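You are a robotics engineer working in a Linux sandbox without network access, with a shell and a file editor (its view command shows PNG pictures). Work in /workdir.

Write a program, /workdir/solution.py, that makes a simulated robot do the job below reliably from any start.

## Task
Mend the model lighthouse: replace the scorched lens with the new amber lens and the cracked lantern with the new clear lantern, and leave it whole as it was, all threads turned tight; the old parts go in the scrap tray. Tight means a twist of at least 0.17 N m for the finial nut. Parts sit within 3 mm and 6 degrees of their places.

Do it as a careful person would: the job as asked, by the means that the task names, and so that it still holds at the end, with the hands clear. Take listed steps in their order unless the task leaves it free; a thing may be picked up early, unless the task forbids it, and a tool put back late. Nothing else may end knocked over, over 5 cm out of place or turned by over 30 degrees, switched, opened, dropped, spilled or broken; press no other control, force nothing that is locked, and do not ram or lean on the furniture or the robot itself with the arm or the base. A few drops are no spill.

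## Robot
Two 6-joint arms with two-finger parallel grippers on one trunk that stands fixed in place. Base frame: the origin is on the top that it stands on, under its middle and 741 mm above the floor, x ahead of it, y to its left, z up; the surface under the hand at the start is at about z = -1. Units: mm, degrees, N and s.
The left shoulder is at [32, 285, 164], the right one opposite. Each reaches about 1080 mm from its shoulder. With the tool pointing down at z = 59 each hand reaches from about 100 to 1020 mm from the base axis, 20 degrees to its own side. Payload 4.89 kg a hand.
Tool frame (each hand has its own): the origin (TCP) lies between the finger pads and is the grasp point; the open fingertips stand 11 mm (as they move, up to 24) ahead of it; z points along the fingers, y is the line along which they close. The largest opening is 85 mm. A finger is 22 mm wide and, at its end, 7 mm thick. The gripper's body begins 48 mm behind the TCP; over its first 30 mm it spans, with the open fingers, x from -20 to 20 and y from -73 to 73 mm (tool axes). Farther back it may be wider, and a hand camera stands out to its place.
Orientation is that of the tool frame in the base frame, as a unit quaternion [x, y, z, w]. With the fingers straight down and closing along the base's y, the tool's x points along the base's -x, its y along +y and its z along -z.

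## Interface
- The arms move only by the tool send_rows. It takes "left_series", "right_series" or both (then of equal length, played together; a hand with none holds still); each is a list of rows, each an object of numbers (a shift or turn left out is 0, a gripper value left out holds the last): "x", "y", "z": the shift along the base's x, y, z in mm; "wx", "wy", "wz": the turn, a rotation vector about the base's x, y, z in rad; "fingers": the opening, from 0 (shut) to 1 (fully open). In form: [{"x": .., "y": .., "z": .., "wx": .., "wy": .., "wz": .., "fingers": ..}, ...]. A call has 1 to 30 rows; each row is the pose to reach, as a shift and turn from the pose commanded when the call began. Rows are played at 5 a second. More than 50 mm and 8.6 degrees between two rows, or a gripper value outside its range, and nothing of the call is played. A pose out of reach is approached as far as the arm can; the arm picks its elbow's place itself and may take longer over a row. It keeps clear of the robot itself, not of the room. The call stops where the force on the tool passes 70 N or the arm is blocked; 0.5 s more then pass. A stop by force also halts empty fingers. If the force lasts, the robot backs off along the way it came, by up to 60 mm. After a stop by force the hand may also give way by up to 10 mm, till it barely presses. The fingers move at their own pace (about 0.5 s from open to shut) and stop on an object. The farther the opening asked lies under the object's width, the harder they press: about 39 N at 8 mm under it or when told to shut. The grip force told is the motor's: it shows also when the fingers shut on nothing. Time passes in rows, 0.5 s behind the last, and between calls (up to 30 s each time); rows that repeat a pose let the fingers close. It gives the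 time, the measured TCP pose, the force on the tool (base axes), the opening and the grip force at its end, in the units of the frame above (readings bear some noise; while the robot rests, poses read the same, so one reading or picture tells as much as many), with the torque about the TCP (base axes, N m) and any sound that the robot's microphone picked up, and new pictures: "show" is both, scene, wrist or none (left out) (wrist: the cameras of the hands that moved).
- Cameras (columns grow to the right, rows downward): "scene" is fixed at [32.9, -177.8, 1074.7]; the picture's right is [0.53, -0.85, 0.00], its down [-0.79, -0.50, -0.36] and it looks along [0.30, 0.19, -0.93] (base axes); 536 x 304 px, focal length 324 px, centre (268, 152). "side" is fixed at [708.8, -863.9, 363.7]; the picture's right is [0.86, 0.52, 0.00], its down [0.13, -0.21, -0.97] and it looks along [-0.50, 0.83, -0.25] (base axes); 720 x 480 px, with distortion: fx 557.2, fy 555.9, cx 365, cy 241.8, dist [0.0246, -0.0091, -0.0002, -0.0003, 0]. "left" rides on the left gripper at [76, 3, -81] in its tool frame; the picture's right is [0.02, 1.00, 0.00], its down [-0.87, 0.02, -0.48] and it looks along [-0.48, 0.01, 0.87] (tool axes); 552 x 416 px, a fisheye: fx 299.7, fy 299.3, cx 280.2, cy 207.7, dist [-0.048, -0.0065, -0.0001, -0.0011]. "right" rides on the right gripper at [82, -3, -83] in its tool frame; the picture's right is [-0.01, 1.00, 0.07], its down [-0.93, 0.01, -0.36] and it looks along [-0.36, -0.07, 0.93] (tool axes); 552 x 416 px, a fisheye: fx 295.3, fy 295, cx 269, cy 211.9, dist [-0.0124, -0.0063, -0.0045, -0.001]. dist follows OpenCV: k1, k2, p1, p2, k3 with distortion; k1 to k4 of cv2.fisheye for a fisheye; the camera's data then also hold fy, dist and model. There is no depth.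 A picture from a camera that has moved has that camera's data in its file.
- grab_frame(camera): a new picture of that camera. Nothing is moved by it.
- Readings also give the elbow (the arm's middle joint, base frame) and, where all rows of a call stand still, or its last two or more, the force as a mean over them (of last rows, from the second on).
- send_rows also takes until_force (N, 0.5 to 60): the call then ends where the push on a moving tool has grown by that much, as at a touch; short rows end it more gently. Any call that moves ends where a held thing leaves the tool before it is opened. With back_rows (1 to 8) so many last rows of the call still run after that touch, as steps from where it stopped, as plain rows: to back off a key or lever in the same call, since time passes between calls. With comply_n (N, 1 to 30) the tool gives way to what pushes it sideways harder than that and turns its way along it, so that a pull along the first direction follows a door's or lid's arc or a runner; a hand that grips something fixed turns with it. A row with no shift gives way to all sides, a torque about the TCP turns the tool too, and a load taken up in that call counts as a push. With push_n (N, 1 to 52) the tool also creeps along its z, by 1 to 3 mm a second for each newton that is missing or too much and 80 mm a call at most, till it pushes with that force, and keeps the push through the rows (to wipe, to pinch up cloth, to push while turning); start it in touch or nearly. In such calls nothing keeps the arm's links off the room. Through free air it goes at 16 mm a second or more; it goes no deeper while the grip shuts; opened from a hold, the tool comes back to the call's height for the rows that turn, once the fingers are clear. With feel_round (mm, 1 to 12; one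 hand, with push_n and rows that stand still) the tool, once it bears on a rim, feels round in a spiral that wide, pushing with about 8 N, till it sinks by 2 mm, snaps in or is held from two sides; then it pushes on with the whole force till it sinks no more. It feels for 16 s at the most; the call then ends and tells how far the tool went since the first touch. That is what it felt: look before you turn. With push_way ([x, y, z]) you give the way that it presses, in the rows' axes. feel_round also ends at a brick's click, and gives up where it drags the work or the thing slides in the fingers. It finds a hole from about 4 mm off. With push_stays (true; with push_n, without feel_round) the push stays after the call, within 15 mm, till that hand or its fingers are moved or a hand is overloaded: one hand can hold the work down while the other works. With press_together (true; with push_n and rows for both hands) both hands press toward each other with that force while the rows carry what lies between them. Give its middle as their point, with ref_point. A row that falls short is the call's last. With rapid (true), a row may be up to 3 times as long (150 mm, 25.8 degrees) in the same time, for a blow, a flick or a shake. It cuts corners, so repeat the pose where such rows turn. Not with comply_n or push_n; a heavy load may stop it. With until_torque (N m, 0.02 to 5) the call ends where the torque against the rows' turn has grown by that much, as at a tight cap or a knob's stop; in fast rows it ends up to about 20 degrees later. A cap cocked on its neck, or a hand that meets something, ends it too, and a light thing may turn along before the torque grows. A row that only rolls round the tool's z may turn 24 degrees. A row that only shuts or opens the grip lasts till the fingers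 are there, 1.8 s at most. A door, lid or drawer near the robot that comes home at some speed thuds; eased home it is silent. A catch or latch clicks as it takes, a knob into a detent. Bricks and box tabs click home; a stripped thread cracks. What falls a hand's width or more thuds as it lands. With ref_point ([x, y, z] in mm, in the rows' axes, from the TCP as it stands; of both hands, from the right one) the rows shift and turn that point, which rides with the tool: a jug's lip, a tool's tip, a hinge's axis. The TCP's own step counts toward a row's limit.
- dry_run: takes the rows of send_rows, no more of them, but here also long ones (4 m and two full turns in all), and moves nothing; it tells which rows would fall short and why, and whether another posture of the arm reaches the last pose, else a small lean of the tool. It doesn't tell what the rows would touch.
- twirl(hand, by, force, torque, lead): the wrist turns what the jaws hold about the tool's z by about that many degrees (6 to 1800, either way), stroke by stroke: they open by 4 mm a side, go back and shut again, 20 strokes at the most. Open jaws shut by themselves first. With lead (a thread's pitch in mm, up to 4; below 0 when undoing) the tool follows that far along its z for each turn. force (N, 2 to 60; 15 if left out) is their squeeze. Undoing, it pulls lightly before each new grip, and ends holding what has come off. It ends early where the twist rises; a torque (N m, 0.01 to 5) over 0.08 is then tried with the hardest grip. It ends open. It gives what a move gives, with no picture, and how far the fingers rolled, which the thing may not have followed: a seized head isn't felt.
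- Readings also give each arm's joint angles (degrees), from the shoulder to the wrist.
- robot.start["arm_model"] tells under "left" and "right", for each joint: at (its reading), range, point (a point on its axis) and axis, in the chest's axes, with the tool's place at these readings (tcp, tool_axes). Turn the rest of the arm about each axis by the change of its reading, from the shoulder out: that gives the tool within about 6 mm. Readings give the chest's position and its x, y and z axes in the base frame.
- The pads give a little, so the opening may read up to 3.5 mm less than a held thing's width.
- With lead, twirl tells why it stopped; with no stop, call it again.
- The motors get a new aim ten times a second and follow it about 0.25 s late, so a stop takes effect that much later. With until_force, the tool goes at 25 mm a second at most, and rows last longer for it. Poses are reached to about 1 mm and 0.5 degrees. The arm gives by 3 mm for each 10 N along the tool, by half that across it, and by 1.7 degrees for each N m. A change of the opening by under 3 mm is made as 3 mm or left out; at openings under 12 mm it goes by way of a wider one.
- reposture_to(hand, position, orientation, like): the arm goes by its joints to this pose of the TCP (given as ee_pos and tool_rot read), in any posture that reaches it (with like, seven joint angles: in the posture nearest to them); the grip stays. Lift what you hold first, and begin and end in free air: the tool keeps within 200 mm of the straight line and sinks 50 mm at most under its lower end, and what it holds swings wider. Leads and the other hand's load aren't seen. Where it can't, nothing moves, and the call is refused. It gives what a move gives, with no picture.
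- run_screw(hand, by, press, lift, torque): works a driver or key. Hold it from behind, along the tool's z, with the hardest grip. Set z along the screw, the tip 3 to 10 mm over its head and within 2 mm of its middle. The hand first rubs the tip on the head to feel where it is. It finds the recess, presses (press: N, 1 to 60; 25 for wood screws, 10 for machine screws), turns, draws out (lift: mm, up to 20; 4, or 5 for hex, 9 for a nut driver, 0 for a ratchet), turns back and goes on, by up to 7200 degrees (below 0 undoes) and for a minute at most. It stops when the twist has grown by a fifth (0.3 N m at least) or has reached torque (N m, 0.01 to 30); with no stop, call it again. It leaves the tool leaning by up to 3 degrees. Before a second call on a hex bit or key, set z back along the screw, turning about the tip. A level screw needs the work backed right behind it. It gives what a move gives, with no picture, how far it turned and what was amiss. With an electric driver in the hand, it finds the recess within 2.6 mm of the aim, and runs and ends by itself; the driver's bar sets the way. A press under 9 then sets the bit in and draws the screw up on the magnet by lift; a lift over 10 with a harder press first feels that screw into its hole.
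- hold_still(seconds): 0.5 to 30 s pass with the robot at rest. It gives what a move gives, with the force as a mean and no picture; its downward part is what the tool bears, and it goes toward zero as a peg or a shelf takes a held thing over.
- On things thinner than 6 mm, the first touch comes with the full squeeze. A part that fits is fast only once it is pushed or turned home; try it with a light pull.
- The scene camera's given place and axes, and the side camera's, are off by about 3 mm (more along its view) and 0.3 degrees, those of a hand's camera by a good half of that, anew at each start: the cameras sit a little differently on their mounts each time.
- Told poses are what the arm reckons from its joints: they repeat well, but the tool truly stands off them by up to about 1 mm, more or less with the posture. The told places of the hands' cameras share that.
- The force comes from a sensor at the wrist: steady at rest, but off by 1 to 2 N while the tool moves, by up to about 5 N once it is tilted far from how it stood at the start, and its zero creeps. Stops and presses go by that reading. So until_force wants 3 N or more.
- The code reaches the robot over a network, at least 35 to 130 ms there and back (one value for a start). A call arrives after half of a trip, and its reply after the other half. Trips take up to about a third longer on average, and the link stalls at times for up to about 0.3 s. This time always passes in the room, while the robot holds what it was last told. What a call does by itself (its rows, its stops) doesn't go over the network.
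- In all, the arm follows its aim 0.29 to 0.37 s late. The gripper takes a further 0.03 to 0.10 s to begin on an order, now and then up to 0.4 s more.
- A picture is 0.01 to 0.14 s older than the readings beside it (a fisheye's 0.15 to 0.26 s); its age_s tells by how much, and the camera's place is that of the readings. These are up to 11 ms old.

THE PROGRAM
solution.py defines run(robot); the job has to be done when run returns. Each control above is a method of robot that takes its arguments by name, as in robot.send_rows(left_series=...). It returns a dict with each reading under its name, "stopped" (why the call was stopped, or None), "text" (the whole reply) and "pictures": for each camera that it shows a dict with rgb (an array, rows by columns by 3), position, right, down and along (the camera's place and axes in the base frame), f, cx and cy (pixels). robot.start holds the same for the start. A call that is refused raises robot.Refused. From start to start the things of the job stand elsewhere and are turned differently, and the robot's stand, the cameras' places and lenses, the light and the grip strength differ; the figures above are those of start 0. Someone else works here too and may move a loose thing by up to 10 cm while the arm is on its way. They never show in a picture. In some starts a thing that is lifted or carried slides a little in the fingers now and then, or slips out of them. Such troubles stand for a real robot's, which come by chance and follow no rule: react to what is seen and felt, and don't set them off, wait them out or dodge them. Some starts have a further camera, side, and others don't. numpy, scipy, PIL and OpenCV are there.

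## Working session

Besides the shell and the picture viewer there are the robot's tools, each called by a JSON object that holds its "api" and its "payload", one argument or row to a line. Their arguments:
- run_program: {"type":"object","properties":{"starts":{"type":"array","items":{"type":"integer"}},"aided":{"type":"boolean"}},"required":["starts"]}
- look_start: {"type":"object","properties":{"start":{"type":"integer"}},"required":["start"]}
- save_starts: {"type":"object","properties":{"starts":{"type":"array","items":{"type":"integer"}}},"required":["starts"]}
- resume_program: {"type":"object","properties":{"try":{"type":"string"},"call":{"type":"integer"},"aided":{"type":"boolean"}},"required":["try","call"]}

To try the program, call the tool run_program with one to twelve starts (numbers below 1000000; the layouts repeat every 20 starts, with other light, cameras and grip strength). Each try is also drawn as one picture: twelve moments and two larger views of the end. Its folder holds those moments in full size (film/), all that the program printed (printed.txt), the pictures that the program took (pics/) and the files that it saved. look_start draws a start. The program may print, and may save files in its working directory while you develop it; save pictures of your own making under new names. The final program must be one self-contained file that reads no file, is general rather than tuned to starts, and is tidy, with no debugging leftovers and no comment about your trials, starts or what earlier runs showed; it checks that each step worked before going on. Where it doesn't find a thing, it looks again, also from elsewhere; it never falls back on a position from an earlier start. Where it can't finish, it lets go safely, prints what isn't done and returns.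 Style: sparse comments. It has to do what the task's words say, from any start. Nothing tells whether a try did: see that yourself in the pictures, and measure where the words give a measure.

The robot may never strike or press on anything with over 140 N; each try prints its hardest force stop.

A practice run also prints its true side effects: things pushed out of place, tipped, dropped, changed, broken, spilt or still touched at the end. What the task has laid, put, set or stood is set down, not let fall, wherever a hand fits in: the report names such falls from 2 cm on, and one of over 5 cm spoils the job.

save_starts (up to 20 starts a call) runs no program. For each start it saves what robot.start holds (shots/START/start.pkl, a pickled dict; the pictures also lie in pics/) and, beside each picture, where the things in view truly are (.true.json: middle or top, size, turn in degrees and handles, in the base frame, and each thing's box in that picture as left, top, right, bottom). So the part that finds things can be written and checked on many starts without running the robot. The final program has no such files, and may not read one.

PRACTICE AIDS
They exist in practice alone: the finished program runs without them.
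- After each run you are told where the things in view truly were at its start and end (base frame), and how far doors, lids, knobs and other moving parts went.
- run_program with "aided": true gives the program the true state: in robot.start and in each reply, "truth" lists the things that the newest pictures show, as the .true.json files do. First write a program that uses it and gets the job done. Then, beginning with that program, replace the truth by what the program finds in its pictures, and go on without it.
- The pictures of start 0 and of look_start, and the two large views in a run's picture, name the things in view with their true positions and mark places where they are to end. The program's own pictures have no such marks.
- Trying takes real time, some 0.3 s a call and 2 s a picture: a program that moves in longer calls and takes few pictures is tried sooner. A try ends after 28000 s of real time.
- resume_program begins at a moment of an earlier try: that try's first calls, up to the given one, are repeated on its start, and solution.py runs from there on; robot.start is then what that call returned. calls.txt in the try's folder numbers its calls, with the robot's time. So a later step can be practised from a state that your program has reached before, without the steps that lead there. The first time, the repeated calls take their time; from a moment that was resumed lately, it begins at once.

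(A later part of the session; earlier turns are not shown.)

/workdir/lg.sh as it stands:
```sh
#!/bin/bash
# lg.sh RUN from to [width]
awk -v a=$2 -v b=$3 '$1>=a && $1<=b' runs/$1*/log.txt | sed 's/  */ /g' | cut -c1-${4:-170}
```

{"api": "run_program", "payload": {
  "starts": [60,63,64,66,69,62,65,67,78,79],
  "aided": true
}}

```text
start 60: the program ran to its end; ended at 805 s after 605 calls; force stops 0; side effects: none; picture: runs/048_start60/film.png
truly, at the start (base frame, mm): lighthouse tower middle [178.0, -48.0, 77.0], turned -122.0 degrees; amber lens middle [208.0, 191.0, 15.0], turned 10.0 degrees; clear lantern middle [226.0, 132.0, 21.0], turned 160.0 degrees; lantern roof middle [177.0, -48.0, 135.0], turned -122.0 degrees; finial nut middle [177.0, -48.0, 156.0], turned -122.0 degrees; cracked lantern middle [177.0, -48.0, 107.0], turned -122.0 degrees; scrap tray top [297.0, -332.0, 3.0], turned -87.0 degrees; book middle [433.0, 56.0, 99.0], turned -73.0 degrees; red t-shirt middle [338.0, 412.0, 40.0], its own corners (two of the hem, then the upper outer ends) [[333.0, 486.0, 5.0], [355.0, 401.0, 5.0], [235.0, 390.0, 4.0], [416.0, 471.0, 4.0]], the middle of its top edge [271.0, 334.0, 8.0], 16% lying open; scrap tray middle [297.0, -332.0, 11.0], turned -87.0 degrees; shirt basket middle [328.0, 415.0, 30.0], turned -176.0 degrees
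truly, at the end (base frame, mm): lighthouse tower middle [179.0, -48.0, 77.0], turned -122.0 degrees; amber lens middle [179.0, -48.0, 108.0], turned 4.0 degrees; clear lantern middle [179.0, -47.0, 107.0], turned 160.0 degrees; lantern roof middle [179.0, -48.0, 134.0], turned -128.0 degrees; finial nut middle [179.0, -48.0, 156.0], turned 55.0 degrees; scorched lens middle [319.0, -378.0, 15.0], turned 117.0 degrees; cracked lantern middle [306.0, -307.0, 20.0], turned -163.0 degrees; scrap tray top [297.0, -332.0, 3.0], turned -87.0 degrees; book middle [433.0, 56.0, 99.0], turned -73.0 degrees
The lighthouse is mended.
[67] - g42 15 14 9 7 5 3 2
[177] slid roof [-1.04 -0.23 -4.64] tilt 0.6 m0.91
[271] slid amber lens [ 0.49 -0.07 -4.86] tilt 0.4 m0.95
[275] TROUBLE in peck : the amber lens has slid too deep between the fingers
[549] + g43 7 15 13 19 20 19 18
[581] +H g42 28
cpu 18

start 63: the program ran to its end; ended at 757 s after 599 calls; force stops 0; side effects: none; picture: runs/048_start63/film.png
truly, at the start (base frame, mm): lighthouse tower middle [177.0, -85.0, 78.0], turned -128.0 degrees; amber lens middle [195.0, 238.0, 13.0], turned -17.0 degrees; clear lantern middle [220.0, 128.0, 18.0], turned -27.0 degrees; lantern roof middle [176.0, -85.0, 137.0], turned -128.0 degrees; finial nut middle [176.0, -85.0, 159.0], turned -128.0 degrees; cracked lantern middle [176.0, -85.0, 109.0], turned -128.0 degrees; scrap tray top [220.0, -284.0, 0.0], turned -73.0 degrees; water jug middle [468.0, -111.0, 101.0], turned -166.0 degrees; pen pot middle [482.0, -457.0, 45.0], turned 121.0 degrees
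truly, at the end (base frame, mm): lighthouse tower middle [178.0, -85.0, 78.0], turned -128.0 degrees; amber lens middle [177.0, -85.0, 110.0], turned -16.0 degrees; clear lantern middle [177.0, -85.0, 109.0], turned -23.0 degrees; lantern roof middle [178.0, -85.0, 137.0], turned -132.0 degrees; finial nut middle [177.0, -85.0, 159.0], turned -88.0 degrees; scorched lens middle [225.0, -233.0, 13.0], turned -79.0 degrees; cracked lantern middle [245.0, -309.0, 19.0], turned -159.0 degrees; scrap tray top [220.0, -284.0, 0.0], turned -73.0 degrees; water jug middle [468.0, -111.0, 101.0], turned -166.0 degrees
The lighthouse is mended.
[66] - g49 21 19 15 10 8 2 2
[347] TROUBLE in pick_up : the right arm did not get to [220. 130.  79.]
[450] pecks roof 2
[503] pecks finial nut 2
[584] + g49 9 12 16 27 27 30
cpu 17

start 64: the program ran to its end; ended at 698 s after 563 calls; force stops 0; side effects: none; picture: runs/048_start64/film.png
truly, at the start (base frame, mm): lighthouse tower middle [330.0, -138.0, 82.0], turned -81.0 degrees; amber lens middle [280.0, 131.0, 14.0], turned 128.0 degrees; clear lantern middle [272.0, 54.0, 20.0], turned 24.0 degrees; lantern roof middle [330.0, -139.0, 143.0], turned -81.0 degrees; finial nut middle [330.0, -139.0, 166.0], turned -81.0 degrees; cracked lantern middle [330.0, -139.0, 114.0], turned -81.0 degrees; scrap tray top [235.0, -377.0, 2.0], turned -88.0 degrees; small spray bottle middle [552.0, -33.0, 110.0], turned -141.0 degrees; polishing cloth middle [330.0, -568.0, 16.0], its own corners [[408.0, -591.0, -1.0], [428.0, -517.0, 10.0], [222.0, -562.0, -1.0], [298.0, -681.0, -1.0]], 29% lying open; red t-shirt middle [405.0, 352.0, 39.0], its own corners (two of the hem, then the upper outer ends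) [[409.0, 425.0, 3.0], [421.0, 339.0, 3.0], [301.0, 341.0, 3.0], [489.0, 402.0, 3.0]], the middle of its top edge [331.0, 283.0, 6.0], 16% lying open
truly, at the end (base frame, mm): lighthouse tower middle [331.0, -139.0, 82.0], turned -82.0 degrees; amber lens middle [330.0, -139.0, 115.0], turned 127.0 degrees; clear lantern middle [330.0, -139.0, 114.0], turned 23.0 degrees; lantern roof middle [330.0, -139.0, 143.0], turned -89.0 degrees; finial nut middle [330.0, -139.0, 165.0], turned 177.0 degrees; scorched lens middle [261.0, -418.0, 14.0], turned -22.0 degrees; cracked lantern middle [247.0, -343.0, 20.0], turned -130.0 degrees; scrap tray top [235.0, -378.0, 2.0], turned -88.0 degrees; small spray bottle middle [552.0, -33.0, 110.0], turned -141.0 degrees
The lighthouse is mended.
[68] - g51 16 13 12 8 4 1
[431] slid finial nut [ 4.12  0.   -0.43] tilt 0.3 m0.86
[545] + g51 9 17 25 31
cpu 19

start 66: the program ran to its end; ended at 601 s after 503 calls; force stops 0; side effects: none; picture: runs/048_start66/film.png
truly, at the start (base frame, mm): lighthouse tower middle [237.0, 50.0, 73.0], turned -70.0 degrees; amber lens middle [225.0, 301.0, 8.0], turned -34.0 degrees; clear lantern middle [223.0, 220.0, 13.0], turned 148.0 degrees; lantern roof middle [237.0, 50.0, 134.0], turned -70.0 degrees; finial nut middle [237.0, 50.0, 156.0], turned -70.0 degrees; cracked lantern middle [237.0, 50.0, 105.0], turned -70.0 degrees; scrap tray top [219.0, -141.0, -5.0], turned -76.0 degrees; cleaner bottle middle [477.0, -159.0, 116.0], turned 57.0 degrees; small spray bottle middle [517.0, 161.0, 103.0], turned 85.0 degrees; red t-shirt middle [362.0, 488.0, 32.0], its own corners (two of the hem, then the upper outer ends) [[358.0, 562.0, -4.0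], [379.0, 478.0, -4.0], [260.0, 466.0, -4.0], [440.0, 548.0, -4.0]], the middle of its top edge [296.0, 411.0, -1.0], 16% lying open; shirt basket middle [353.0, 492.0, 21.0], turned -176.0 degrees
truly, at the end (base frame, mm): lighthouse tower middle [237.0, 51.0, 73.0], turned -70.0 degrees; amber lens middle [237.0, 51.0, 106.0], turned -37.0 degrees; clear lantern middle [236.0, 51.0, 105.0], turned 146.0 degrees; lantern roof middle [237.0, 51.0, 134.0], turned -64.0 degrees; finial nut middle [237.0, 51.0, 156.0], turned 97.0 degrees; scorched lens middle [234.0, -92.0, 7.0], turned -131.0 degrees; cracked lantern middle [248.0, -167.0, 13.0], turned -112.0 degrees; scrap tray top [219.0, -141.0, -5.0], turned -76.0 degrees; cleaner bottle middle [477.0, -159.0, 116.0], turned 57.0 degrees
The lighthouse is mended.
[61] - g63 13 9 6 3 2
[486] + g64 6 13 20 25 29
[488] cling 1.6
cpu 14

start 69: the program ran to its end; ended at 1137 s after 1058 calls; force stops 0; side effects: none; picture: runs/048_start69/film.png
truly, at the start (base frame, mm): lighthouse tower middle [274.0, -37.0, 75.0], turned -79.0 degrees; amber lens middle [206.0, 320.0, 8.0], turned -134.0 degrees; clear lantern middle [188.0, 242.0, 14.0], turned -74.0 degrees; lantern roof middle [273.0, -38.0, 137.0], turned -79.0 degrees; finial nut middle [273.0, -38.0, 159.0], turned -79.0 degrees; cracked lantern middle [273.0, -38.0, 107.0], turned -79.0 degrees; scrap tray top [269.0, -220.0, -5.0], turned -82.0 degrees; small spray bottle middle [461.0, 212.0, 104.0], turned -4.0 degrees; red t-shirt middle [371.0, 475.0, 33.0], its own corners (two of the hem, then the upper outer ends) [[374.0, 548.0, -3.0], [386.0, 462.0, -3.0], [266.0, 464.0, -4.0], [454.0, 525.0, -4.0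]], the middle of its top edge [296.0, 405.0, 0.0], 16% lying open; shirt basket middle [362.0, 479.0, 22.0], turned 178.0 degrees; scrap tray middle [269.0, -220.0, 4.0], turned -82.0 degrees
truly, at the end (base frame, mm): lighthouse tower middle [274.0, -37.0, 75.0], turned -78.0 degrees; amber lens middle [274.0, -38.0, 108.0], turned -131.0 degrees; clear lantern middle [273.0, -37.0, 107.0], turned -74.0 degrees; lantern roof middle [274.0, -38.0, 137.0], turned -60.0 degrees; finial nut middle [403.0, -72.0, 4.0], turned -120.0 degrees; scorched lens middle [288.0, -169.0, 8.0], turned -123.0 degrees; cracked lantern middle [294.0, -246.0, 14.0], turned -121.0 degrees; scrap tray top [270.0, -219.0, -5.0], turned -82.0 degrees; scrap tray middle [270.0, -219.0, 4.0], turned -82.0 degrees; small spray bottle middle [461.0, 212.0, 104.0], turned -4.0 degrees; polishing cloth middle [299.0, -445.0, 9.0], its own corners [[377.0, -467.0, -8.0], [397.0, -394.0, 4.0], [191.0, -439.0, -8.0], [267.0, -558.0, -8.0]], 29% lying open; spares tray middle [218.0, 272.0, -4.0], turned -105.0 degrees
Stopped: the finial nut did not go onto the tower. Not done: screw the finial nut tight; check that the cracked lantern is in the tray; check that the scorched lens is in the tray.
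[59] - g52 14 11 9 7 3 2
[332] thud
[332] TROUBLE in travel : the right arm did not get to [232. -21. 233.]
[414] TROUBLE in pick_up : the right arm did not get to [401. -83.  61.]
[542] TROUBLE in put_on_rod : the finial nut did not go onto the tower
[542] pecks finial nut 8
[571] TROUBLE in pick_up : the right arm did not get to [404. -73.  62.]
[620] slid finial nut [-1.43  0.29  2.25] tilt 0.8 m0.54
[660] TROUBLE in put_on_rod : the finial nut did not go onto the tower
[660] pecks finial nut 8
[711] slid finial nut [-1.89 -0.15  3.45] tilt 0.2 m0.58
[757] TROUBLE in put_on_rod : the finial nut did not go onto the tower
[757] pecks finial nut 8
[847] TROUBLE in put_on_rod : the finial nut did not go onto the tower
[847] pecks finial nut 8
[894] slid finial nut [-1.19  0.36  2.26] tilt 0.3 m0.57
[946] TROUBLE in put_on_rod : the finial nut did not go onto the tower
[946] pecks finial nut 8
[1044] TROUBLE in put_on_rod : the finial nut did not go onto the tower
[1044] pecks finial nut 8
cpu 33

start 62: the program ran to its end; ended at 701 s after 568 calls; force stops 0; side effects: none; picture: runs/048_start62/film.png
truly, at the start (base frame, mm): lighthouse tower middle [341.0, 43.0, 78.0], turned -66.0 degrees; amber lens middle [273.0, 340.0, 13.0], turned 143.0 degrees; clear lantern middle [323.0, 234.0, 19.0], turned -146.0 degrees; lantern roof middle [340.0, 42.0, 137.0], turned -66.0 degrees; finial nut middle [340.0, 42.0, 159.0], turned -66.0 degrees; cracked lantern middle [340.0, 42.0, 109.0], turned -66.0 degrees; scrap tray top [350.0, -143.0, 0.0], turned -83.0 degrees; water jug middle [560.0, 74.0, 101.0], turned 85.0 degrees; red t-shirt middle [421.0, 542.0, 37.0], its own corners (two of the hem, then the upper outer ends) [[419.0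, 616.0, 2.0], [437.0, 531.0, 2.0], [318.0, 523.0, 1.0], [500.0, 599.0, 1.0]], the middle of its top edge [352.0, 466.0, 5.0], 16% lying open; spares tray middle [301.0, 291.0, 2.0], turned -84.0 degrees; shirt basket middle [412.0, 545.0, 25.0], turned -178.0 degrees; scrap tray middle [350.0, -143.0, 9.0], turned -83.0 degrees
truly, at the end (base frame, mm): lighthouse tower middle [341.0, 44.0, 78.0], turned -63.0 degrees; amber lens middle [341.0, 44.0, 110.0], turned 138.0 degrees; clear lantern middle [341.0, 44.0, 109.0], turned -144.0 degrees; lantern roof middle [341.0, 44.0, 137.0], turned -71.0 degrees; finial nut middle [341.0, 44.0, 159.0], turned -161.0 degrees; scorched lens middle [367.0, -94.0, 13.0], turned -128.0 degrees; cracked lantern middle [369.0, -182.0, 19.0], turned -12.0 degrees; scrap tray top [350.0, -143.0, 0.0], turned -83.0 degrees
The lighthouse is mended.
[61] - g85 20 12 10 8 3 1
[129] thud
[129] TROUBLE in travel : the right arm did not get to [224. 108. 237.]
[413] slid roof [-0.83  0.12 -6.39] tilt 0.6 m0.87
[553] + g85 18 22 30
cpu 18

start 65: the program ran to its end; ended at 628 s after 477 calls; force stops 0; side effects: none; picture: runs/048_start65/film.png
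truly, at the start (base frame, mm): lighthouse tower middle [345.0, -16.0, 75.0], turned -93.0 degrees; amber lens middle [354.0, 281.0, 8.0], turned 106.0 degrees; clear lantern middle [382.0, 171.0, 14.0], turned -127.0 degrees; lantern roof middle [344.0, -16.0, 137.0], turned -93.0 degrees; finial nut middle [344.0, -16.0, 159.0], turned -93.0 degrees; cracked lantern middle [344.0, -16.0, 107.0], turned -93.0 degrees; scrap tray top [400.0, -222.0, -5.0], turned -96.0 degrees; small spray bottle middle [567.0, 278.0, 104.0], turned -21.0 degrees; scrap tray middle [400.0, -222.0, 4.0], turned -96.0 degrees; spares tray middle [366.0, 229.0, -3.0], turned -91.0 degrees; red t-shirt middle [474.0, 482.0, 32.0], its own corners (two of the hem, then the upper outer ends) [[473.0, 556.0, -3.0], [491.0, 471.0, -3.0], [371.0, 464.0, -4.0], [555.0, 538.0, -4.0]], the middle of its top edge [404.0, 408.0, 0.0], 16% lying open; shirt basket middle [465.0, 486.0, 20.0], turned -178.0 degrees
truly, at the end (base frame, mm): lighthouse tower middle [345.0, -15.0, 75.0], turned -94.0 degrees; amber lens middle [345.0, -15.0, 108.0], turned 105.0 degrees; clear lantern middle [345.0, -15.0, 107.0], turned -128.0 degrees; lantern roof middle [344.0, -15.0, 136.0], turned -86.0 degrees; finial nut middle [344.0, -15.0, 159.0], turned 114.0 degrees; scorched lens middle [417.0, -265.0, 8.0], turned -88.0 degrees; cracked lantern middle [422.0, -193.0, 14.0], turned -151.0 degrees; scrap tray top [400.0, -222.0, -5.0], turned -96.0 degrees
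The lighthouse is mended.
[63] - g71 13 13 7 5 3 0
[462] + g72 13 19 26 32
cpu 14

start 67: the program ran to its end; ended at 644 s after 519 calls; force stops 0; side effects: none; picture: runs/048_start67/film.png
truly, at the start (base frame, mm): lighthouse tower middle [307.0, 53.0, 79.0], turned -133.0 degrees; amber lens middle [280.0, 329.0, 14.0], turned -142.0 degrees; clear lantern middle [295.0, 271.0, 20.0], turned -136.0 degrees; lantern roof middle [306.0, 53.0, 139.0], turned -133.0 degrees; finial nut middle [306.0, 53.0, 161.0], turned -133.0 degrees; cracked lantern middle [306.0, 53.0, 111.0], turned -133.0 degrees; scrap tray top [360.0, -200.0, 1.0], turned -79.0 degrees; red t-shirt middle [408.0, 517.0, 39.0], its own corners (two of the hem, then the upper outer ends) [[402.0, 591.0, 3.0], [426.0, 507.0, 3.0], [306.0, 492.0, 2.0], [484.0, 579.0, 2.0]], the middle of its top edge [344.0, 438.0, 6.0], 16% lying open; shirt basket middle [399.0, 520.0, 26.0], turned -174.0 degrees; book middle [593.0, 126.0, 97.0], turned -166.0 degrees; spares tray middle [300.0, 287.0, 3.0], turned -86.0 degrees; scrap tray middle [360.0, -200.0, 10.0], turned -79.0 degrees
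truly, at the end (base frame, mm): lighthouse tower middle [308.0, 54.0, 79.0], turned -134.0 degrees; amber lens middle [308.0, 55.0, 111.0], turned -144.0 degrees; clear lantern middle [308.0, 54.0, 110.0], turned -139.0 degrees; lantern roof middle [308.0, 54.0, 139.0], turned -138.0 degrees; finial nut middle [307.0, 54.0, 161.0], turned 70.0 degrees; scorched lens middle [375.0, -148.0, 14.0], turned 177.0 degrees; cracked lantern middle [386.0, -231.0, 20.0], turned 172.0 degrees; scrap tray top [360.0, -200.0, 1.0], turned -79.0 degrees
The lighthouse is mended.
[60] - g35 10 8 5 5 2 1
[274] pecks amber lens 2
[337] pecks clear lantern 3
[504] + g35 20 26 20 30
cpu 14

start 78: the program ran to its end; ended at 724 s after 558 calls; force stops 0; side effects: none; picture: runs/048_start78/film.png
truly, at the start (base frame, mm): lighthouse tower middle [303.0, 31.0, 76.0], turned -62.0 degrees; amber lens middle [370.0, 257.0, 11.0], turned 56.0 degrees; clear lantern middle [340.0, 162.0, 17.0], turned -98.0 degrees; lantern roof middle [302.0, 31.0, 136.0], turned -62.0 degrees; finial nut middle [302.0, 31.0, 158.0], turned -62.0 degrees; cracked lantern middle [302.0, 31.0, 107.0], turned -62.0 degrees; scrap tray top [389.0, -235.0, -2.0], turned -59.0 degrees; thick bleach bottle middle [597.0, 159.0, 127.0], turned 16.0 degrees; red t-shirt middle [473.0, 460.0, 36.0], its own corners (two of the hem, then the upper outer ends) [[479.0, 534.0, 0.0], [488.0, 447.0, 0.0], [368.0, 453.0, 0.0], [558.0, 508.0, 0.0]], the middle of its top edge [396.0, 393.0, 3.0], 16% lying open; scrap tray middle [389.0, -235.0, 6.0], turned -59.0 degrees; shirt basket middle [464.0, 465.0, 27.0], turned 176.0 degrees
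truly, at the end (base frame, mm): lighthouse tower middle [303.0, 32.0, 76.0], turned -68.0 degrees; amber lens middle [303.0, 31.0, 108.0], turned 36.0 degrees; clear lantern middle [303.0, 32.0, 107.0], turned -118.0 degrees; lantern roof middle [303.0, 31.0, 135.0], turned -73.0 degrees; finial nut middle [303.0, 31.0, 158.0], turned -35.0 degrees; scorched lens middle [390.0, -191.0, 11.0], turned -53.0 degrees; cracked lantern middle [421.0, -253.0, 16.0], turned -85.0 degrees; scrap tray top [389.0, -235.0, -2.0], turned -59.0 degrees
The lighthouse is mended.
[62] - g58 13 14 10 8 4 0
[501] + g58 10 17 15 26 20 23 16
[534] +H g58 23 19 37
cpu 15

start 79: the program ran to its end; ended at 646 s after 516 calls; force stops 0; side effects: none; picture: runs/048_start79/film.png
truly, at the start (base frame, mm): lighthouse tower middle [335.0, -73.0, 80.0], turned -122.0 degrees; amber lens middle [308.0, 182.0, 16.0], turned -47.0 degrees; clear lantern middle [313.0, 112.0, 22.0], turned -86.0 degrees; lantern roof middle [335.0, -74.0, 138.0], turned -122.0 degrees; finial nut middle [334.0, -73.0, 160.0], turned -122.0 degrees; cracked lantern middle [334.0, -74.0, 110.0], turned -122.0 degrees; scrap tray top [390.0, -309.0, 3.0], turned -58.0 degrees; small spray bottle middle [535.0, 179.0, 112.0], turned 135.0 degrees; cleaner bottle middle [628.0, -101.0, 125.0], turned -63.0 degrees; washing-up liquid middle [694.0, -437.0, 112.0], turned -140.0 degrees; scrap tray middle [390.0, -309.0, 12.0], turned -58.0 degrees; spares tray middle [319.0, 164.0, 5.0], turned -93.0 degrees; red t-shirt middle [419.0, 395.0, 41.0], its own corners (two of the hem, then the upper outer ends) [[412.0, 468.0, 5.0], [437.0, 385.0, 5.0], [318.0, 369.0, 5.0], [495.0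, 457.0, 5.0]], the middle of its top edge [356.0, 315.0, 8.0], 16% lying open; polishing cloth middle [482.0, -525.0, 17.0], its own corners [[562.0, -536.0, 0.0], [571.0, -461.0, 12.0], [373.0, -535.0, 0.0], [466.0, -642.0, 0.0]], 29% lying open; shirt basket middle [410.0, 398.0, 32.0], turned -174.0 degrees
truly, at the end (base frame, mm): lighthouse tower middle [336.0, -73.0, 80.0], turned -120.0 degrees; amber lens middle [336.0, -73.0, 111.0], turned -46.0 degrees; clear lantern middle [335.0, -73.0, 110.0], turned -86.0 degrees; lantern roof middle [335.0, -73.0, 138.0], turned -121.0 degrees; finial nut middle [335.0, -73.0, 160.0], turned 45.0 degrees; scorched lens middle [386.0, -263.0, 16.0], turned -122.0 degrees; cracked lantern middle [421.0, -333.0, 21.0], turned -135.0 degrees; scrap tray top [390.0, -309.0, 3.0], turned -58.0 degrees
The lighthouse is mended.
[59] - g57 12 10 7 4 3
[501] + g57 19 19 29
cpu 14
```

```bash
cd /workdir; ./lg.sh 048_start69 400 425 220; echo ......; ./lg.sh 048_start63 343 352 260
```

```text
 400 488.2 > r 4 [400.5, -83.6, 232.2] j7 -160.0 F [0.8, -0.6, -0.3] Tz 0.01 w 40.7 g 0.1 
 401 489.8 > r 4 [399.1, -83.3, 111.4] j7 -159.8 F [0.9, -0.2, 0.0] Tz 0.0 w 40.7 g 0.0 
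 403 490.9 likeliest [finial nut,[399.83 -83.5 -7.38],V403] -> B([400.82 -83.41 -7.43] s1.006 t0.0 m0.86) finial nut@403 [400.0, -83.0, 4.0] z[-9.0, 16.0] yaw148.0 tilt0
 403 490.9 coloured . -> True
 403 490.9 <- find V403
 403 490.9 handiest . finial nut 
 403 490.9 layings finial nut [ 0. 0. -1.] 
 403 490.9 <- layings [[49.50,-44.00],[0.00,0.00]]
 403 490.9 layings finial nut [-0.5 0. -0.87] 
 403 490.9 <- layings [[3.75,30.00],[97.50,-60.00],[45.75,-14.00]]
 403 490.9 layings finial nut [ 0.5 0. -0.87] 
 403 490.9 <- layings [[3.75,-30.00],[45.75,14.00]]
 403 490.9 layings finial nut [ 0.87 0. -0.5 ] 
 403 490.9 <- layings [[7.50,-60.00],[93.75,30.00],[46.00,-16.00]]
 403 490.9 layings finial nut [ 0. 0. -1.] 
 403 490.9 <- layings [[49.50,-44.00],[0.00,0.00]]
 403 490.9 layings finial nut [-0.5 -0. -0.87] 
 403 490.9 <- layings [[3.75,30.00],[97.50,-60.00],[45.75,-14.00]]
 403 490.9 layings finial nut [ 0.5 0. -0.87] 
 403 490.9 <- layings [[3.75,-30.00],[45.75,14.00]]
 403 490.9 layings finial nut [ 0.87 0. -0.5 ] 
 403 490.9 <- layings [[7.50,-60.00],[93.75,30.00],[46.00,-16.00]]
 403 490.9 layings finial nut [ 0. 0. -1.] 
 403 490.9 <- layings [[49.50,-44.00],[0.00,0.00]]
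 403 490.9 layings finial nut [-0.5 0. -0.87] 
 403 490.9 <- layings [[3.75,30.00],[97.50,-60.00],[45.75,-14.00]]
 403 490.9 layings finial nut [ 0.5 0. -0.87] 
 403 490.9 <- layings [[3.75,-30.00],[45.75,14.00]]
 403 490.9 layings finial nut [ 0.87 -0. -0.5 ] 
 403 490.9 <- layings [[7.50,-60.00],[93.75,30.00],[46.00,-16.00]]
 403 490.9 layings finial nut [ 0. 0. -1.] 
 403 490.9 <- layings [[49.50,-44.00],[0.00,0.00]]
 403 490.9 layings finial nut [-0.5 0. -0.87] 
 403 490.9 <- layings [[3.75,30.00],[97.50,-60.00],[45.75,-14.00]]
 403 490.9 layings finial nut [ 0.5 0. -0.87] 
 403 490.9 <- layings [[3.75,-30.00],[45.75,14.00]]
 403 490.9 layings finial nut [ 0.87 0. -0.5 ] 
 403 490.9 <- layings [[7.50,-60.00],[93.75,30.00],[46.00,-16.00]]
 403 490.9 layings finial nut [ 0. 0. -1.] 
 403 490.9 <- layings [[49.50,-44.00],[0.00,0.00]]
 403 490.9 layings finial nut [-0.5 0. -0.87] 
 403 490.9 <- layings [[3.75,30.00],[97.50,-60.00],[45.75,-14.00]]
 403 490.9 layings finial nut [ 0.5 -0. -0.87] 
 403 490.9 <- layings [[3.75,-30.00],[45.75,14.00]]
 403 490.9 layings finial nut [ 0.87 0. -0.5 ] 
 403 490.9 <- layings [[7.50,-60.00],[93.75,30.00],[46.00,-16.00]]
 403 490.9 layings finial nut [ 0. 0. -1.] 
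 403 490.9 <- layings [[49.50,-44.00],[0.00,0.00]]
 403 490.9 layings finial nut [-0.5 0. -0.87] 
 403 490.9 <- layings [[3.75,30.00],[97.50,-60.00],[45.75,-14.00]]
 403 490.9 layings finial nut [ 0.5 0. -0.87] 
 403 490.9 <- layings [[3.75,-30.00],[45.75,14.00]]
 403 490.9 layings finial nut [ 0.87 0. -0.5 ] 
 403 490.9 <- layings [[7.50,-60.00],[93.75,30.00],[46.00,-16.00]]
 403 490.9 layings finial nut [ 0. 0. -1.] 
 403 490.9 <- layings [[49.50,-44.00],[0.00,0.00]]
 403 490.9 layings finial nut [-0.5 -0. -0.87] 
 403 490.9 <- layings [[3.75,30.00],[97.50,-60.00],[45.75,-14.00]]
 403 490.9 layings finial nut [ 0.5 0. -0.87] 
 403 490.9 <- layings [[3.75,-30.00],[45.75,14.00]]
 403 490.9 layings finial nut [ 0.87 0. -0.5 ] 
 403 490.9 <- layings [[7.50,-60.00],[93.75,30.00],[46.00,-16.00]]
 403 490.9 layings finial nut [ 0. 0. -1.] 
 403 490.9 <- layings [[49.50,-44.00],[0.00,0.00]]
 403 490.9 layings finial nut [-0.5 0. -0.87] 
 403 490.9 <- layings [[3.75,30.00],[97.50,-60.00],[45.75,-14.00]]
 403 490.9 layings finial nut [ 0.5 0. -0.87] 
 403 490.9 <- layings [[3.75,-30.00],[45.75,14.00]]
 403 490.9 layings finial nut [ 0.87 0. -0.5 ] 
 403 490.9 <- layings [[7.50,-60.00],[93.75,30.00],[46.00,-16.00]]
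 403 490.9 layings finial nut [ 0. 0. -1.] 
 403 490.9 <- layings [[49.50,-44.00],[0.00,0.00]]
 403 490.9 layings finial nut [-0.5 -0. -0.87] 
 403 490.9 <- layings [[3.75,30.00],[97.50,-60.00],[45.75,-14.00]]
 403 490.9 layings finial nut [ 0.5 0. -0.87] 
 403 490.9 <- layings [[3.75,-30.00],[45.75,14.00]]
 403 490.9 layings finial nut [ 0.87 0. -0.5 ] 
 403 490.9 <- layings [[7.50,-60.00],[93.75,30.00],[46.00,-16.00]]
 403 490.9 layings finial nut [ 0. 0. -1.] 
 403 490.9 <- layings [[49.50,-44.00],[0.00,0.00]]
 403 490.9 layings finial nut [-0.5 0. -0.87] 
 403 490.9 <- layings [[3.75,30.00],[97.50,-60.00],[45.75,-14.00]]
 403 490.9 layings finial nut [ 0.5 0. -0.87] 
 403 490.9 <- layings [[3.75,-30.00],[45.75,14.00]]
 403 490.9 layings finial nut [ 0.87 0. -0.5 ] 
 403 490.9 <- layings [[7.50,-60.00],[93.75,30.00],[46.00,-16.00]]
 403 490.9 layings finial nut [ 0. 0. -1.] 
 403 490.9 <- layings [[49.50,-44.00],[0.00,0.00]]
 403 490.9 layings finial nut [-0.5 0. -0.87] 
 403 490.9 <- layings [[3.75,30.00],[97.50,-60.00],[45.75,-14.00]]
 403 490.9 layings finial nut [ 0.5 -0. -0.87] 
 403 490.9 <- layings [[3.75,-30.00],[45.75,14.00]]
 403 490.9 layings finial nut [ 0.87 -0. -0.5 ] 
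 403 490.9 <- layings [[7.50,-60.00],[93.75,30.00],[46.00,-16.00]]
 403 490.9 layings finial nut [ 0. 0. -1.] 
 403 490.9 <- layings [[49.50,-44.00],[0.00,0.00]]
 403 490.9 layings finial nut [-0.5 0. -0.87] 
 403 490.9 <- layings [[3.75,30.00],[97.50,-60.00],[45.75,-14.00]]
 403 490.9 layings finial nut [ 0.5 0. -0.87] 
 403 490.9 <- layings [[3.75,-30.00],[45.75,14.00]]
 403 490.9 layings finial nut [ 0.87 0. -0.5 ] 
 403 490.9 <- layings [[7.50,-60.00],[93.75,30.00],[46.00,-16.00]]
 403 490.9 layings finial nut [ 0. 0. -1.] 
 403 490.9 <- layings [[49.50,-44.00],[0.00,0.00]]
 403 490.9 layings finial nut [-0.5 0. -0.87] 
 403 490.9 <- layings [[3.75,30.00],[97.50,-60.00],[45.75,-14.00]]
 403 490.9 layings finial nut [ 0.5 0. -0.87] 
 403 490.9 <- layings [[3.75,-30.00],[45.75,14.00]]
 403 490.9 layings finial nut [ 0.87 0. -0.5 ] 
 403 490.9 <- layings [[7.50,-60.00],[93.75,30.00],[46.00,-16.00]]
 403 490.9 layings finial nut [ 0. 0. -1.] 
 403 490.9 <- layings [[49.50,-44.00],[0.00,0.00]]
 403 490.9 layings finial nut [-0.5 0. -0.87] 
 403 490.9 <- layings [[3.75,30.00],[97.50,-60.00],[45.75,-14.00]]
 403 490.9 layings finial nut [ 0.5 0. -0.87] 
 403 490.9 <- layings [[3.75,-30.00],[45.75,14.00]]
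 403 490.9 layings finial nut [ 0.87 0. -0.5 ] 
 403 490.9 <- layings [[7.50,-60.00],[93.75,30.00],[46.00,-16.00]]
 403 490.9 layings finial nut [ 0. 0. -1.] 
 403 490.9 <- layings [[49.50,-44.00],[0.00,0.00]]
 403 490.9 layings finial nut [-0.5 0. -0.87] 
 403 490.9 <- layings [[3.75,30.00],[97.50,-60.00],[45.75,-14.00]]
 403 490.9 layings finial nut [ 0.5 -0. -0.87] 
 403 490.9 <- layings [[3.75,-30.00],[45.75,14.00]]
 403 490.9 layings finial nut [ 0.87 0. -0.5 ] 
 403 490.9 <- layings [[7.50,-60.00],[93.75,30.00],[46.00,-16.00]]
 403 490.9 layings finial nut [ 0. 0. -1.] 
 403 490.9 <- layings [[49.50,-44.00],[0.00,0.00]]
 403 490.9 layings finial nut [-0.5 -0. -0.87] 
 403 490.9 <- layings [[3.75,30.00],[97.50,-60.00],[45.75,-14.00]]
 403 490.9 layings finial nut [ 0.5 0. -0.87] 
 403 490.9 <- layings [[3.75,-30.00],[45.75,14.00]]
 403 490.9 layings finial nut [ 0.87 0. -0.5 ] 
 403 490.9 <- layings [[93.75,30.00],[7.50,-60.00],[46.00,-16.00]]
 403 490.9 layings finial nut [ 0. 0. -1.] 
 403 490.9 <- layings [[49.50,-44.00],[0.00,0.00]]
 403 490.9 layings finial nut [-0.5 -0. -0.87] 
 403 490.9 <- layings [[3.75,30.00],[97.50,-60.00],[45.75,-14.00]]
 403 490.9 layings finial nut [ 0.5 0. -0.87] 
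 403 490.9 <- layings [[3.75,-30.00],[45.75,14.00]]
 403 490.9 layings finial nut [ 0.87 0. -0.5 ] 
 403 490.9 <- layings [[7.50,-60.00],[93.75,30.00],[46.00,-16.00]]
 403 490.9 layings finial nut [ 0. 0. -1.] 
 403 490.9 <- layings [[49.50,-44.00],[0.00,0.00]]
 403 490.9 layings finial nut [-0.5 0. -0.87] 
 403 490.9 <- layings [[3.75,30.00],[97.50,-60.00],[45.75,-14.00]]
 403 490.9 layings finial nut [ 0.5 0. -0.87] 
 403 490.9 <- layings [[3.75,-30.00],[45.75,14.00]]
 403 490.9 layings finial nut [ 0.87 0. -0.5 ] 
 403 490.9 <- layings [[7.50,-60.00],[93.75,30.00],[46.00,-16.00]]
 403 490.9 layings finial nut [ 0. 0. -1.] 
 403 490.9 <- layings [[49.50,-44.00],[0.00,0.00]]
 403 490.9 layings finial nut [-0.5 0. -0.87] 
 403 490.9 <- layings [[3.75,30.00],[97.50,-60.00],[45.75,-14.00]]
 403 490.9 layings finial nut [ 0.5 0. -0.87] 
 403 490.9 <- layings [[3.75,-30.00],[45.75,14.00]]
 403 490.9 layings finial nut [ 0.87 0. -0.5 ] 
 403 490.9 <- layings [[7.50,-60.00],[93.75,30.00],[46.00,-16.00]]
 403 490.9 layings finial nut [ 0. 0. -1.] 
 403 490.9 <- layings [[49.50,-44.00],[0.00,0.00]]
 403 490.9 layings finial nut [-0.5 0. -0.87] 
 403 490.9 <- layings [[3.75,30.00],[97.50,-60.00],[45.75,-14.00]]
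 403 490.9 layings finial nut [ 0.5 0. -0.87] 
 403 490.9 <- layings [[3.75,-30.00],[45.75,14.00]]
 403 490.9 layings finial nut [ 0.87 0. -0.5 ] 
 403 490.9 <- layings [[7.50,-60.00],[93.75,30.00],[46.00,-16.00]]
 403 490.9 layings finial nut [ 0. 0. -1.] 
 403 490.9 <- layings [[49.50,-44.00],[0.00,0.00]]
 403 490.9 layings finial nut [-0.5 0. -0.87] 
 403 490.9 <- layings [[3.75,30.00],[97.50,-60.00],[45.75,-14.00]]
 403 490.9 layings finial nut [ 0.5 0. -0.87] 
 403 490.9 <- layings [[3.75,-30.00],[45.75,14.00]]
 403 490.9 layings finial nut [ 0.87 0. -0.5 ] 
 403 490.9 <- layings [[7.50,-60.00],[93.75,30.00],[46.00,-16.00]]
 403 490.9 layings finial nut [ 0. 0. -1.] 
 403 490.9 <- layings [[49.50,-44.00],[0.00,0.00]]
 403 490.9 layings finial nut [-0.5 0. -0.87] 
 403 490.9 <- layings [[3.75,30.00],[97.50,-60.00],[45.75,-14.00]]
 403 490.9 layings finial nut [ 0.5 0. -0.87] 
 403 490.9 <- layings [[3.75,-30.00],[45.75,14.00]]
 403 490.9 layings finial nut [ 0.87 0. -0.5 ] 
 403 490.9 <- layings [[7.50,-60.00],[93.75,30.00],[46.00,-16.00]]
 403 490.9 layings finial nut [ 0. 0. -1.] 
 403 490.9 <- layings [[49.50,-44.00],[0.00,0.00]]
 403 490.9 layings finial nut [-0.5 0. -0.87] 
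 403 490.9 <- layings [[3.75,30.00],[97.50,-60.00],[45.75,-14.00]]
 403 490.9 layings finial nut [ 0.5 -0. -0.87] 
 403 490.9 <- layings [[3.75,-30.00],[45.75,14.00]]
 403 490.9 layings finial nut [ 0.87 0. -0.5 ] 
 403 490.9 <- layings [[93.75,30.00],[7.50,-60.00],[46.00,-16.00]]
 403 490.9 layings finial nut [ 0. 0. -1.] 
 403 490.9 <- layings [[49.50,-44.00],[0.00,0.00]]
 403 490.9 layings finial nut [-0.5 0. -0.87] 
 403 490.9 <- layings [[3.75,30.00],[97.50,-60.00],[45.75,-14.00]]
 403 490.9 layings finial nut [ 0.5 0. -0.87] 
 403 490.9 <- layings [[3.75,-30.00],[45.75,14.00]]
 403 490.9 layings finial nut [ 0.87 0. -0.5 ] 
 403 490.9 <- layings [[93.75,30.00],[7.50,-60.00],[46.00,-16.00]]
 403 490.9 layings finial nut [ 0. 0. -1.] 
 403 490.9 <- layings [[49.50,-44.00],[0.00,0.00]]
 403 490.9 layings finial nut [-0.5 0. -0.87] 
 403 490.9 <- layings [[3.75,30.00],[97.50,-60.00],[45.75,-14.00]]
 403 490.9 layings finial nut [ 0.5 0. -0.87] 
 403 490.9 <- layings [[3.75,-30.00],[45.75,14.00]]
 403 490.9 layings finial nut [ 0.87 -0. -0.5 ] 
 403 490.9 <- layings [[7.50,-60.00],[93.75,30.00],[46.00,-16.00]]
 403 490.9 layings finial nut [ 0. 0. -1.] 
 403 490.9 <- layings [[49.50,-44.00],[0.00,0.00]]
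 403 490.9 layings finial nut [-0.5 -0. -0.87] 
 403 490.9 <- layings [[3.75,30.00],[97.50,-60.00],[45.75,-14.00]]
 403 490.9 layings finial nut [ 0.5 0. -0.87] 
 403 490.9 <- layings [[3.75,-30.00],[45.75,14.00]]
 403 490.9 layings finial nut [ 0.87 0. -0.5 ] 
 403 490.9 <- layings [[7.50,-60.00],[93.75,30.00],[46.00,-16.00]]
 403 490.9 layings finial nut [ 0. 0. -1.] 
 403 490.9 <- layings [[49.50,-44.00],[0.00,0.00]]
 403 490.9 layings finial nut [-0.5 -0. -0.87] 
 403 490.9 <- layings [[3.75,30.00],[97.50,-60.00],[45.75,-14.00]]
 403 490.9 layings finial nut [ 0.5 0. -0.87] 
 403 490.9 <- layings [[3.75,-30.00],[45.75,14.00]]
 403 490.9 layings finial nut [ 0.87 0. -0.5 ] 
 403 490.9 <- layings [[7.50,-60.00],[93.75,30.00],[46.00,-16.00]]
 403 490.9 layings finial nut [ 0. 0. -1.] 
 403 490.9 <- layings [[49.50,-44.00],[0.00,0.00]]
 403 490.9 layings finial nut [-0.5 0. -0.87] 
 403 490.9 <- layings [[3.75,30.00],[97.50,-60.00],[45.75,-14.00]]
 403 490.9 layings finial nut [ 0.5 0. -0.87] 
 403 490.9 <- layings [[3.75,-30.00],[45.75,14.00]]
 403 490.9 layings finial nut [ 0.87 -0. -0.5 ] 
 403 490.9 <- layings [[7.50,-60.00],[93.75,30.00],[46.00,-16.00]]
 403 490.9 layings finial nut [ 0. 0. -1.] 
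 403 490.9 <- layings [[49.50,-44.00],[0.00,0.00]]
 403 490.9 layings finial nut [-0.5 0. -0.87] 
 403 490.9 <- layings [[3.75,30.00],[97.50,-60.00],[45.75,-14.00]]
 403 490.9 layings finial nut [ 0.5 -0. -0.87] 
 403 490.9 <- layings [[3.75,-30.00],[45.75,14.00]]
 403 490.9 layings finial nut [ 0.87 0. -0.5 ] 
 403 490.9 <- layings [[7.50,-60.00],[93.75,30.00],[46.00,-16.00]]
 403 490.9 layings finial nut [ 0. 0. -1.] 
 403 490.9 <- layings [[49.50,-44.00],[0.00,0.00]]
 403 490.9 layings finial nut [-0.5 0. -0.87] 
 403 490.9 <- layings [[3.75,30.00],[97.50,-60.00],[45.75,-14.00]]
 403 490.9 layings finial nut [ 0.5 0. -0.87] 
 403 490.9 <- layings [[3.75,-30.00],[45.75,14.00]]
 403 490.9 layings finial nut [ 0.87 0. -0.5 ] 
 403 490.9 <- layings [[93.75,30.00],[7.50,-60.00],[46.00,-16.00]]
 403 490.9 layings finial nut [ 0. 0. -1.] 
 403 490.9 <- layings [[49.50,-44.00],[0.00,0.00]]
 403 490.9 layings finial nut [-0.5 -0. -0.87] 
 403 490.9 <- layings [[3.75,30.00],[97.50,-60.00],[45.75,-14.00]]
 403 490.9 layings finial nut [ 0.5 0. -0.87] 
 403 490.9 <- layings [[3.75,-30.00],[45.75,14.00]]
 403 490.9 layings finial nut [ 0.87 0. -0.5 ] 
 403 490.9 <- layings [[93.75,30.00],[7.50,-60.00],[46.00,-16.00]]
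 403 490.9 layings finial nut [ 0. 0. -1.] 
 403 490.9 <- layings [[49.50,-44.00],[0.00,0.00]]
 403 490.9 layings finial nut [-0.5 0. -0.87] 
 403 490.9 <- layings [[3.75,30.00],[97.50,-60.00],[45.75,-14.00]]
 403 490.9 layings finial nut [ 0.5 0. -0.87] 
 403 490.9 <- layings [[3.75,-30.00],[45.75,14.00]]
 403 490.9 layings finial nut [ 0.87 0. -0.5 ] 
 403 490.9 <- layings [[7.50,-60.00],[93.75,30.00],[46.00,-16.00]]
 403 490.9 layings finial nut [ 0. 0. -1.] 
 403 490.9 <- layings [[49.50,-44.00],[0.00,0.00]]
 403 490.9 layings finial nut [-0.5 0. -0.87] 
 403 490.9 <- layings [[3.75,30.00],[97.50,-60.00],[45.75,-14.00]]
 403 490.9 layings finial nut [ 0.5 -0. -0.87] 
 403 490.9 <- layings [[3.75,-30.00],[45.75,14.00]]
 403 490.9 layings finial nut [ 0.87 0. -0.5 ] 
 403 490.9 <- layings [[7.50,-60.00],[93.75,30.00],[46.00,-16.00]]
 404 490.9 <- handiest P([400.82 -83.41 21.19] y188 p0 w25 c0)
 405 493.1 > r 2 [400.9, -83.4, 48.5] j7 -159.9 F [1.1, -0.2, 0.3] Tz 0.0 w 40.7 g 0.0 
 407 494.2 recognise finial nut B([400.82 -83.41 -7.43] s1.006 t0.0 m0.86) [V403,V407] 5 
 407 494.2 slide [V407] -> B([400.94 -83.3 -7.43] s1.006 t0.0 m0.64)
 407 494.2 fit [V403,V407] -> [B([400.79 -83.23 -7.8 ] s1.006 t0.0 m0.82),[0. 0. 0. 0. 0. 0.]]
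 407 494.2 coloured . -> True
 407 494.2 <- recognise B([400.79 -83.23 -7.8 ] s1.006 t0.0 m0.82)
 407 494.2 lower_round finial nut [400.79 -83.23 20.82] 0 
 408 496.7 > r 8 {'until_force': 5} [401.2, -83.3, 20.8] j7 -159.9 F [0.5, 0.0, 0.1] Tz 0.01 w 40.7 g 0.0 
 410 497.8 recognise finial nut B([400.79 -83.23 -7.8 ] s1.006 t0.0 m0.82) [V403,V407,V410] 5 
 410 497.8 slide [V410] -> B([400.73 -83.29 -7.8 ] s1.006 t0.0 m0.54)
 410 497.8 fit [V403,V407,V410] -> [B([400.58 -83.19 -8.1 ] s1.006 t0.0 m0.80),[0. 0. 0. 0. 0. 0.]]
 410 497.8 coloured . -> True
 410 497.8 <- recognise B([400.58 -83.19 -8.1 ] s1.006 t0.0 m0.80)
 410 497.8 shut_on finial nut 25.25 
 411 499.2 > r 1 [401.2, -83.2, 21.0] j7 -159.9 F [1.1, -0.1, -0.1] Tz 0.01 w 25.5 g 51.5 
 411 499.2 note_load finial nut B([400.58 -83.19 -8.1 ] s1.006 t0.0 m0.80) 
 413 500.3 fit [V413] -> [B([400.59 -83.18 -8.07] s1.003 t0.0 m0.83),[0. 0. 0. 0. 0. 0.]]
 413 500.3 load B([400.59 -83.18 -8.07] s1.003 t0.0 m0.83) mid [400.59 -83.18 4.22] in hand [-0.65 -0.17 29.07] finial nut@413 [400.0, -83.0, 4.0] z[-9.0, 16.0] yaw148.0 tilt0
 414 502.1 > r 3 [401.1, -83.2, 60.9] j7 -160.0 F [0.8, 0.3, -0.5] Tz 0.01 w 0.0 g 31.2 stopped in row 3 (right hand): the held thing left the tool; the comma 
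 414 502.1 !! TROUBLE in pick_up : the right arm did not get to [401. -83. 61.]
 414 502.1 recover 
 414 502.1 withdraw 
 415 503.2 let_go B([401.2 -83.2 32.25] s1.006 t0.0 m0.00) 
 416 504.3 > r 1 [401.2, -83.2, 60.8] j7 -160.0 F [0.7, 0.0, -0.7] Tz 0.0 w 12.0 g 0.1 
 416 504.3 clings B([401.2 -83.2 32.25] s1.006 t0.0 m0.00) 0 
 418 505.4 fit_height B([401.2 -83.2 29.19] s1.006 t0.0 m0.03)
 418 505.4 fit_height B([400.33 -77.26 37.47] s1.006 t0.0 m0.11)
 418 505.4 fit_height B([402.08 -89.14 28.35] s1.006 t0.0 m0.10)
 418 505.4 <- clings False
 419 510.2 > r 19 [400.8, -83.2, 250.8] j7 -160.0 F [0.9, -0.3, -0.7] Tz -0.01 w 12.0 g 0.0 
 419 510.2 fasten finial nut 
 419 510.2 take finial nut 
 419 510.2 pick_up finial nut 
 419 510.2 find finial nut 
 420 511.5 > r 3 [401.2, -83.5, 339.4] j7 -160.0 F [1.0, -0.2, -0.2] Tz -0.01 w 12.0 g 0.0 
 421 517.0 > r 24 [309.4, -219.9, 449.9] j7 13.7 F [1.1, 0.3, -0.3] Tz 0.0 w 12.0 g 0.0 
 423 518.1 sightings [finial nut,V423] -> [B([397.57 -50.99 -2.81] s1.006 t44.0 m0.58)] finial nut@423 [389.0, -47.0, 2.0] z[-19.0, 23.0] yaw-125.0 tilt141
 424 520.6 > r 6 [309.9, -0.1, 450.7] j7 43.4 F [1.3, -0.2, -0.1] Tz -0.01 w 12.0 g 0.1 
......
 343 414.6 recognise clear lantern B([220.37 128.87 0.84] s0.975 t0.0 m0.79) [V336,V340,V343] 5 
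 343 414.6 slide [V343] -> B([220.17 128.67 0.84] s0.975 t0.0 m0.58)
 343 414.6 fit [V336,V340,V343] -> [B([220.35 128.93 1.07] s0.973 t0.0 m0.80),[0. 0. 0. 0. 0. 0.]]
 343 414.6 coloured . -> True
 343 414.6 <- recognise B([220.35 128.93 1.07] s0.973 t0.0 m0.80)
 343 414.6 shut_on clear lantern 45.94 
 344 415.8 > r 1 [220.0, 129.5, 39.1] j7 139.7 F [0.5, 0.5, 0.8] Tz 0.03 w 45.2 g 18.7 
 344 415.8 note_load clear lantern B([220.35 128.93 1.07] s0.973 t0.0 m0.80) 
 346 416.8 fit [V346] -> [B([220.31 128.9 1.1 ] s0.971 t0.1 m0.77),[0. 0. 0. 0. 0. 0.]]
 346 416.8 load B([220.31 128.9 1.1 ] s0.971 t0.1 m0.77) mid [220.31 128.87 19.07] in hand [-0.81 0.13 38. ] clear lantern@346 [220.0, 128.0, 18.0] z[0.0, 37.0] yaw-27.0 tilt0
 347 418.5 > r 3 [219.9, 129.2, 79.1] j7 139.7 F [0.9, 0.5, 0.3] Tz 0.01 w 40.5 g 0.1 stopped in row 3 (right hand): the held thing left the tool; the comma 
 347 418.5 !! TROUBLE in pick_up : the right arm did not get to [220. 130. 79.]
 347 418.5 recover 
 347 418.5 withdraw 
 349 423.8 > r 18 [219.6, 128.6, 250.6] j7 139.7 F [0.0, -0.1, 0.4] Tz 0.0 w 40.5 g 0.1 
 349 423.8 install clear lantern 
 349 423.8 take clear lantern 
 349 423.8 pick_up clear lantern 
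 349 423.8 find clear lantern 
 350 425.1 > r 3 [219.6, 128.5, 339.6] j7 139.7 F [1.1, 0.5, 0.1] Tz 0.0 w 40.5 g 0.1 
 351 427.7 > r 10 [309.6, -219.5, 450.0] j7 13.9 F [0.2, 0.3, -0.4] Tz -0.01 w 40.5 g 0.0 
```

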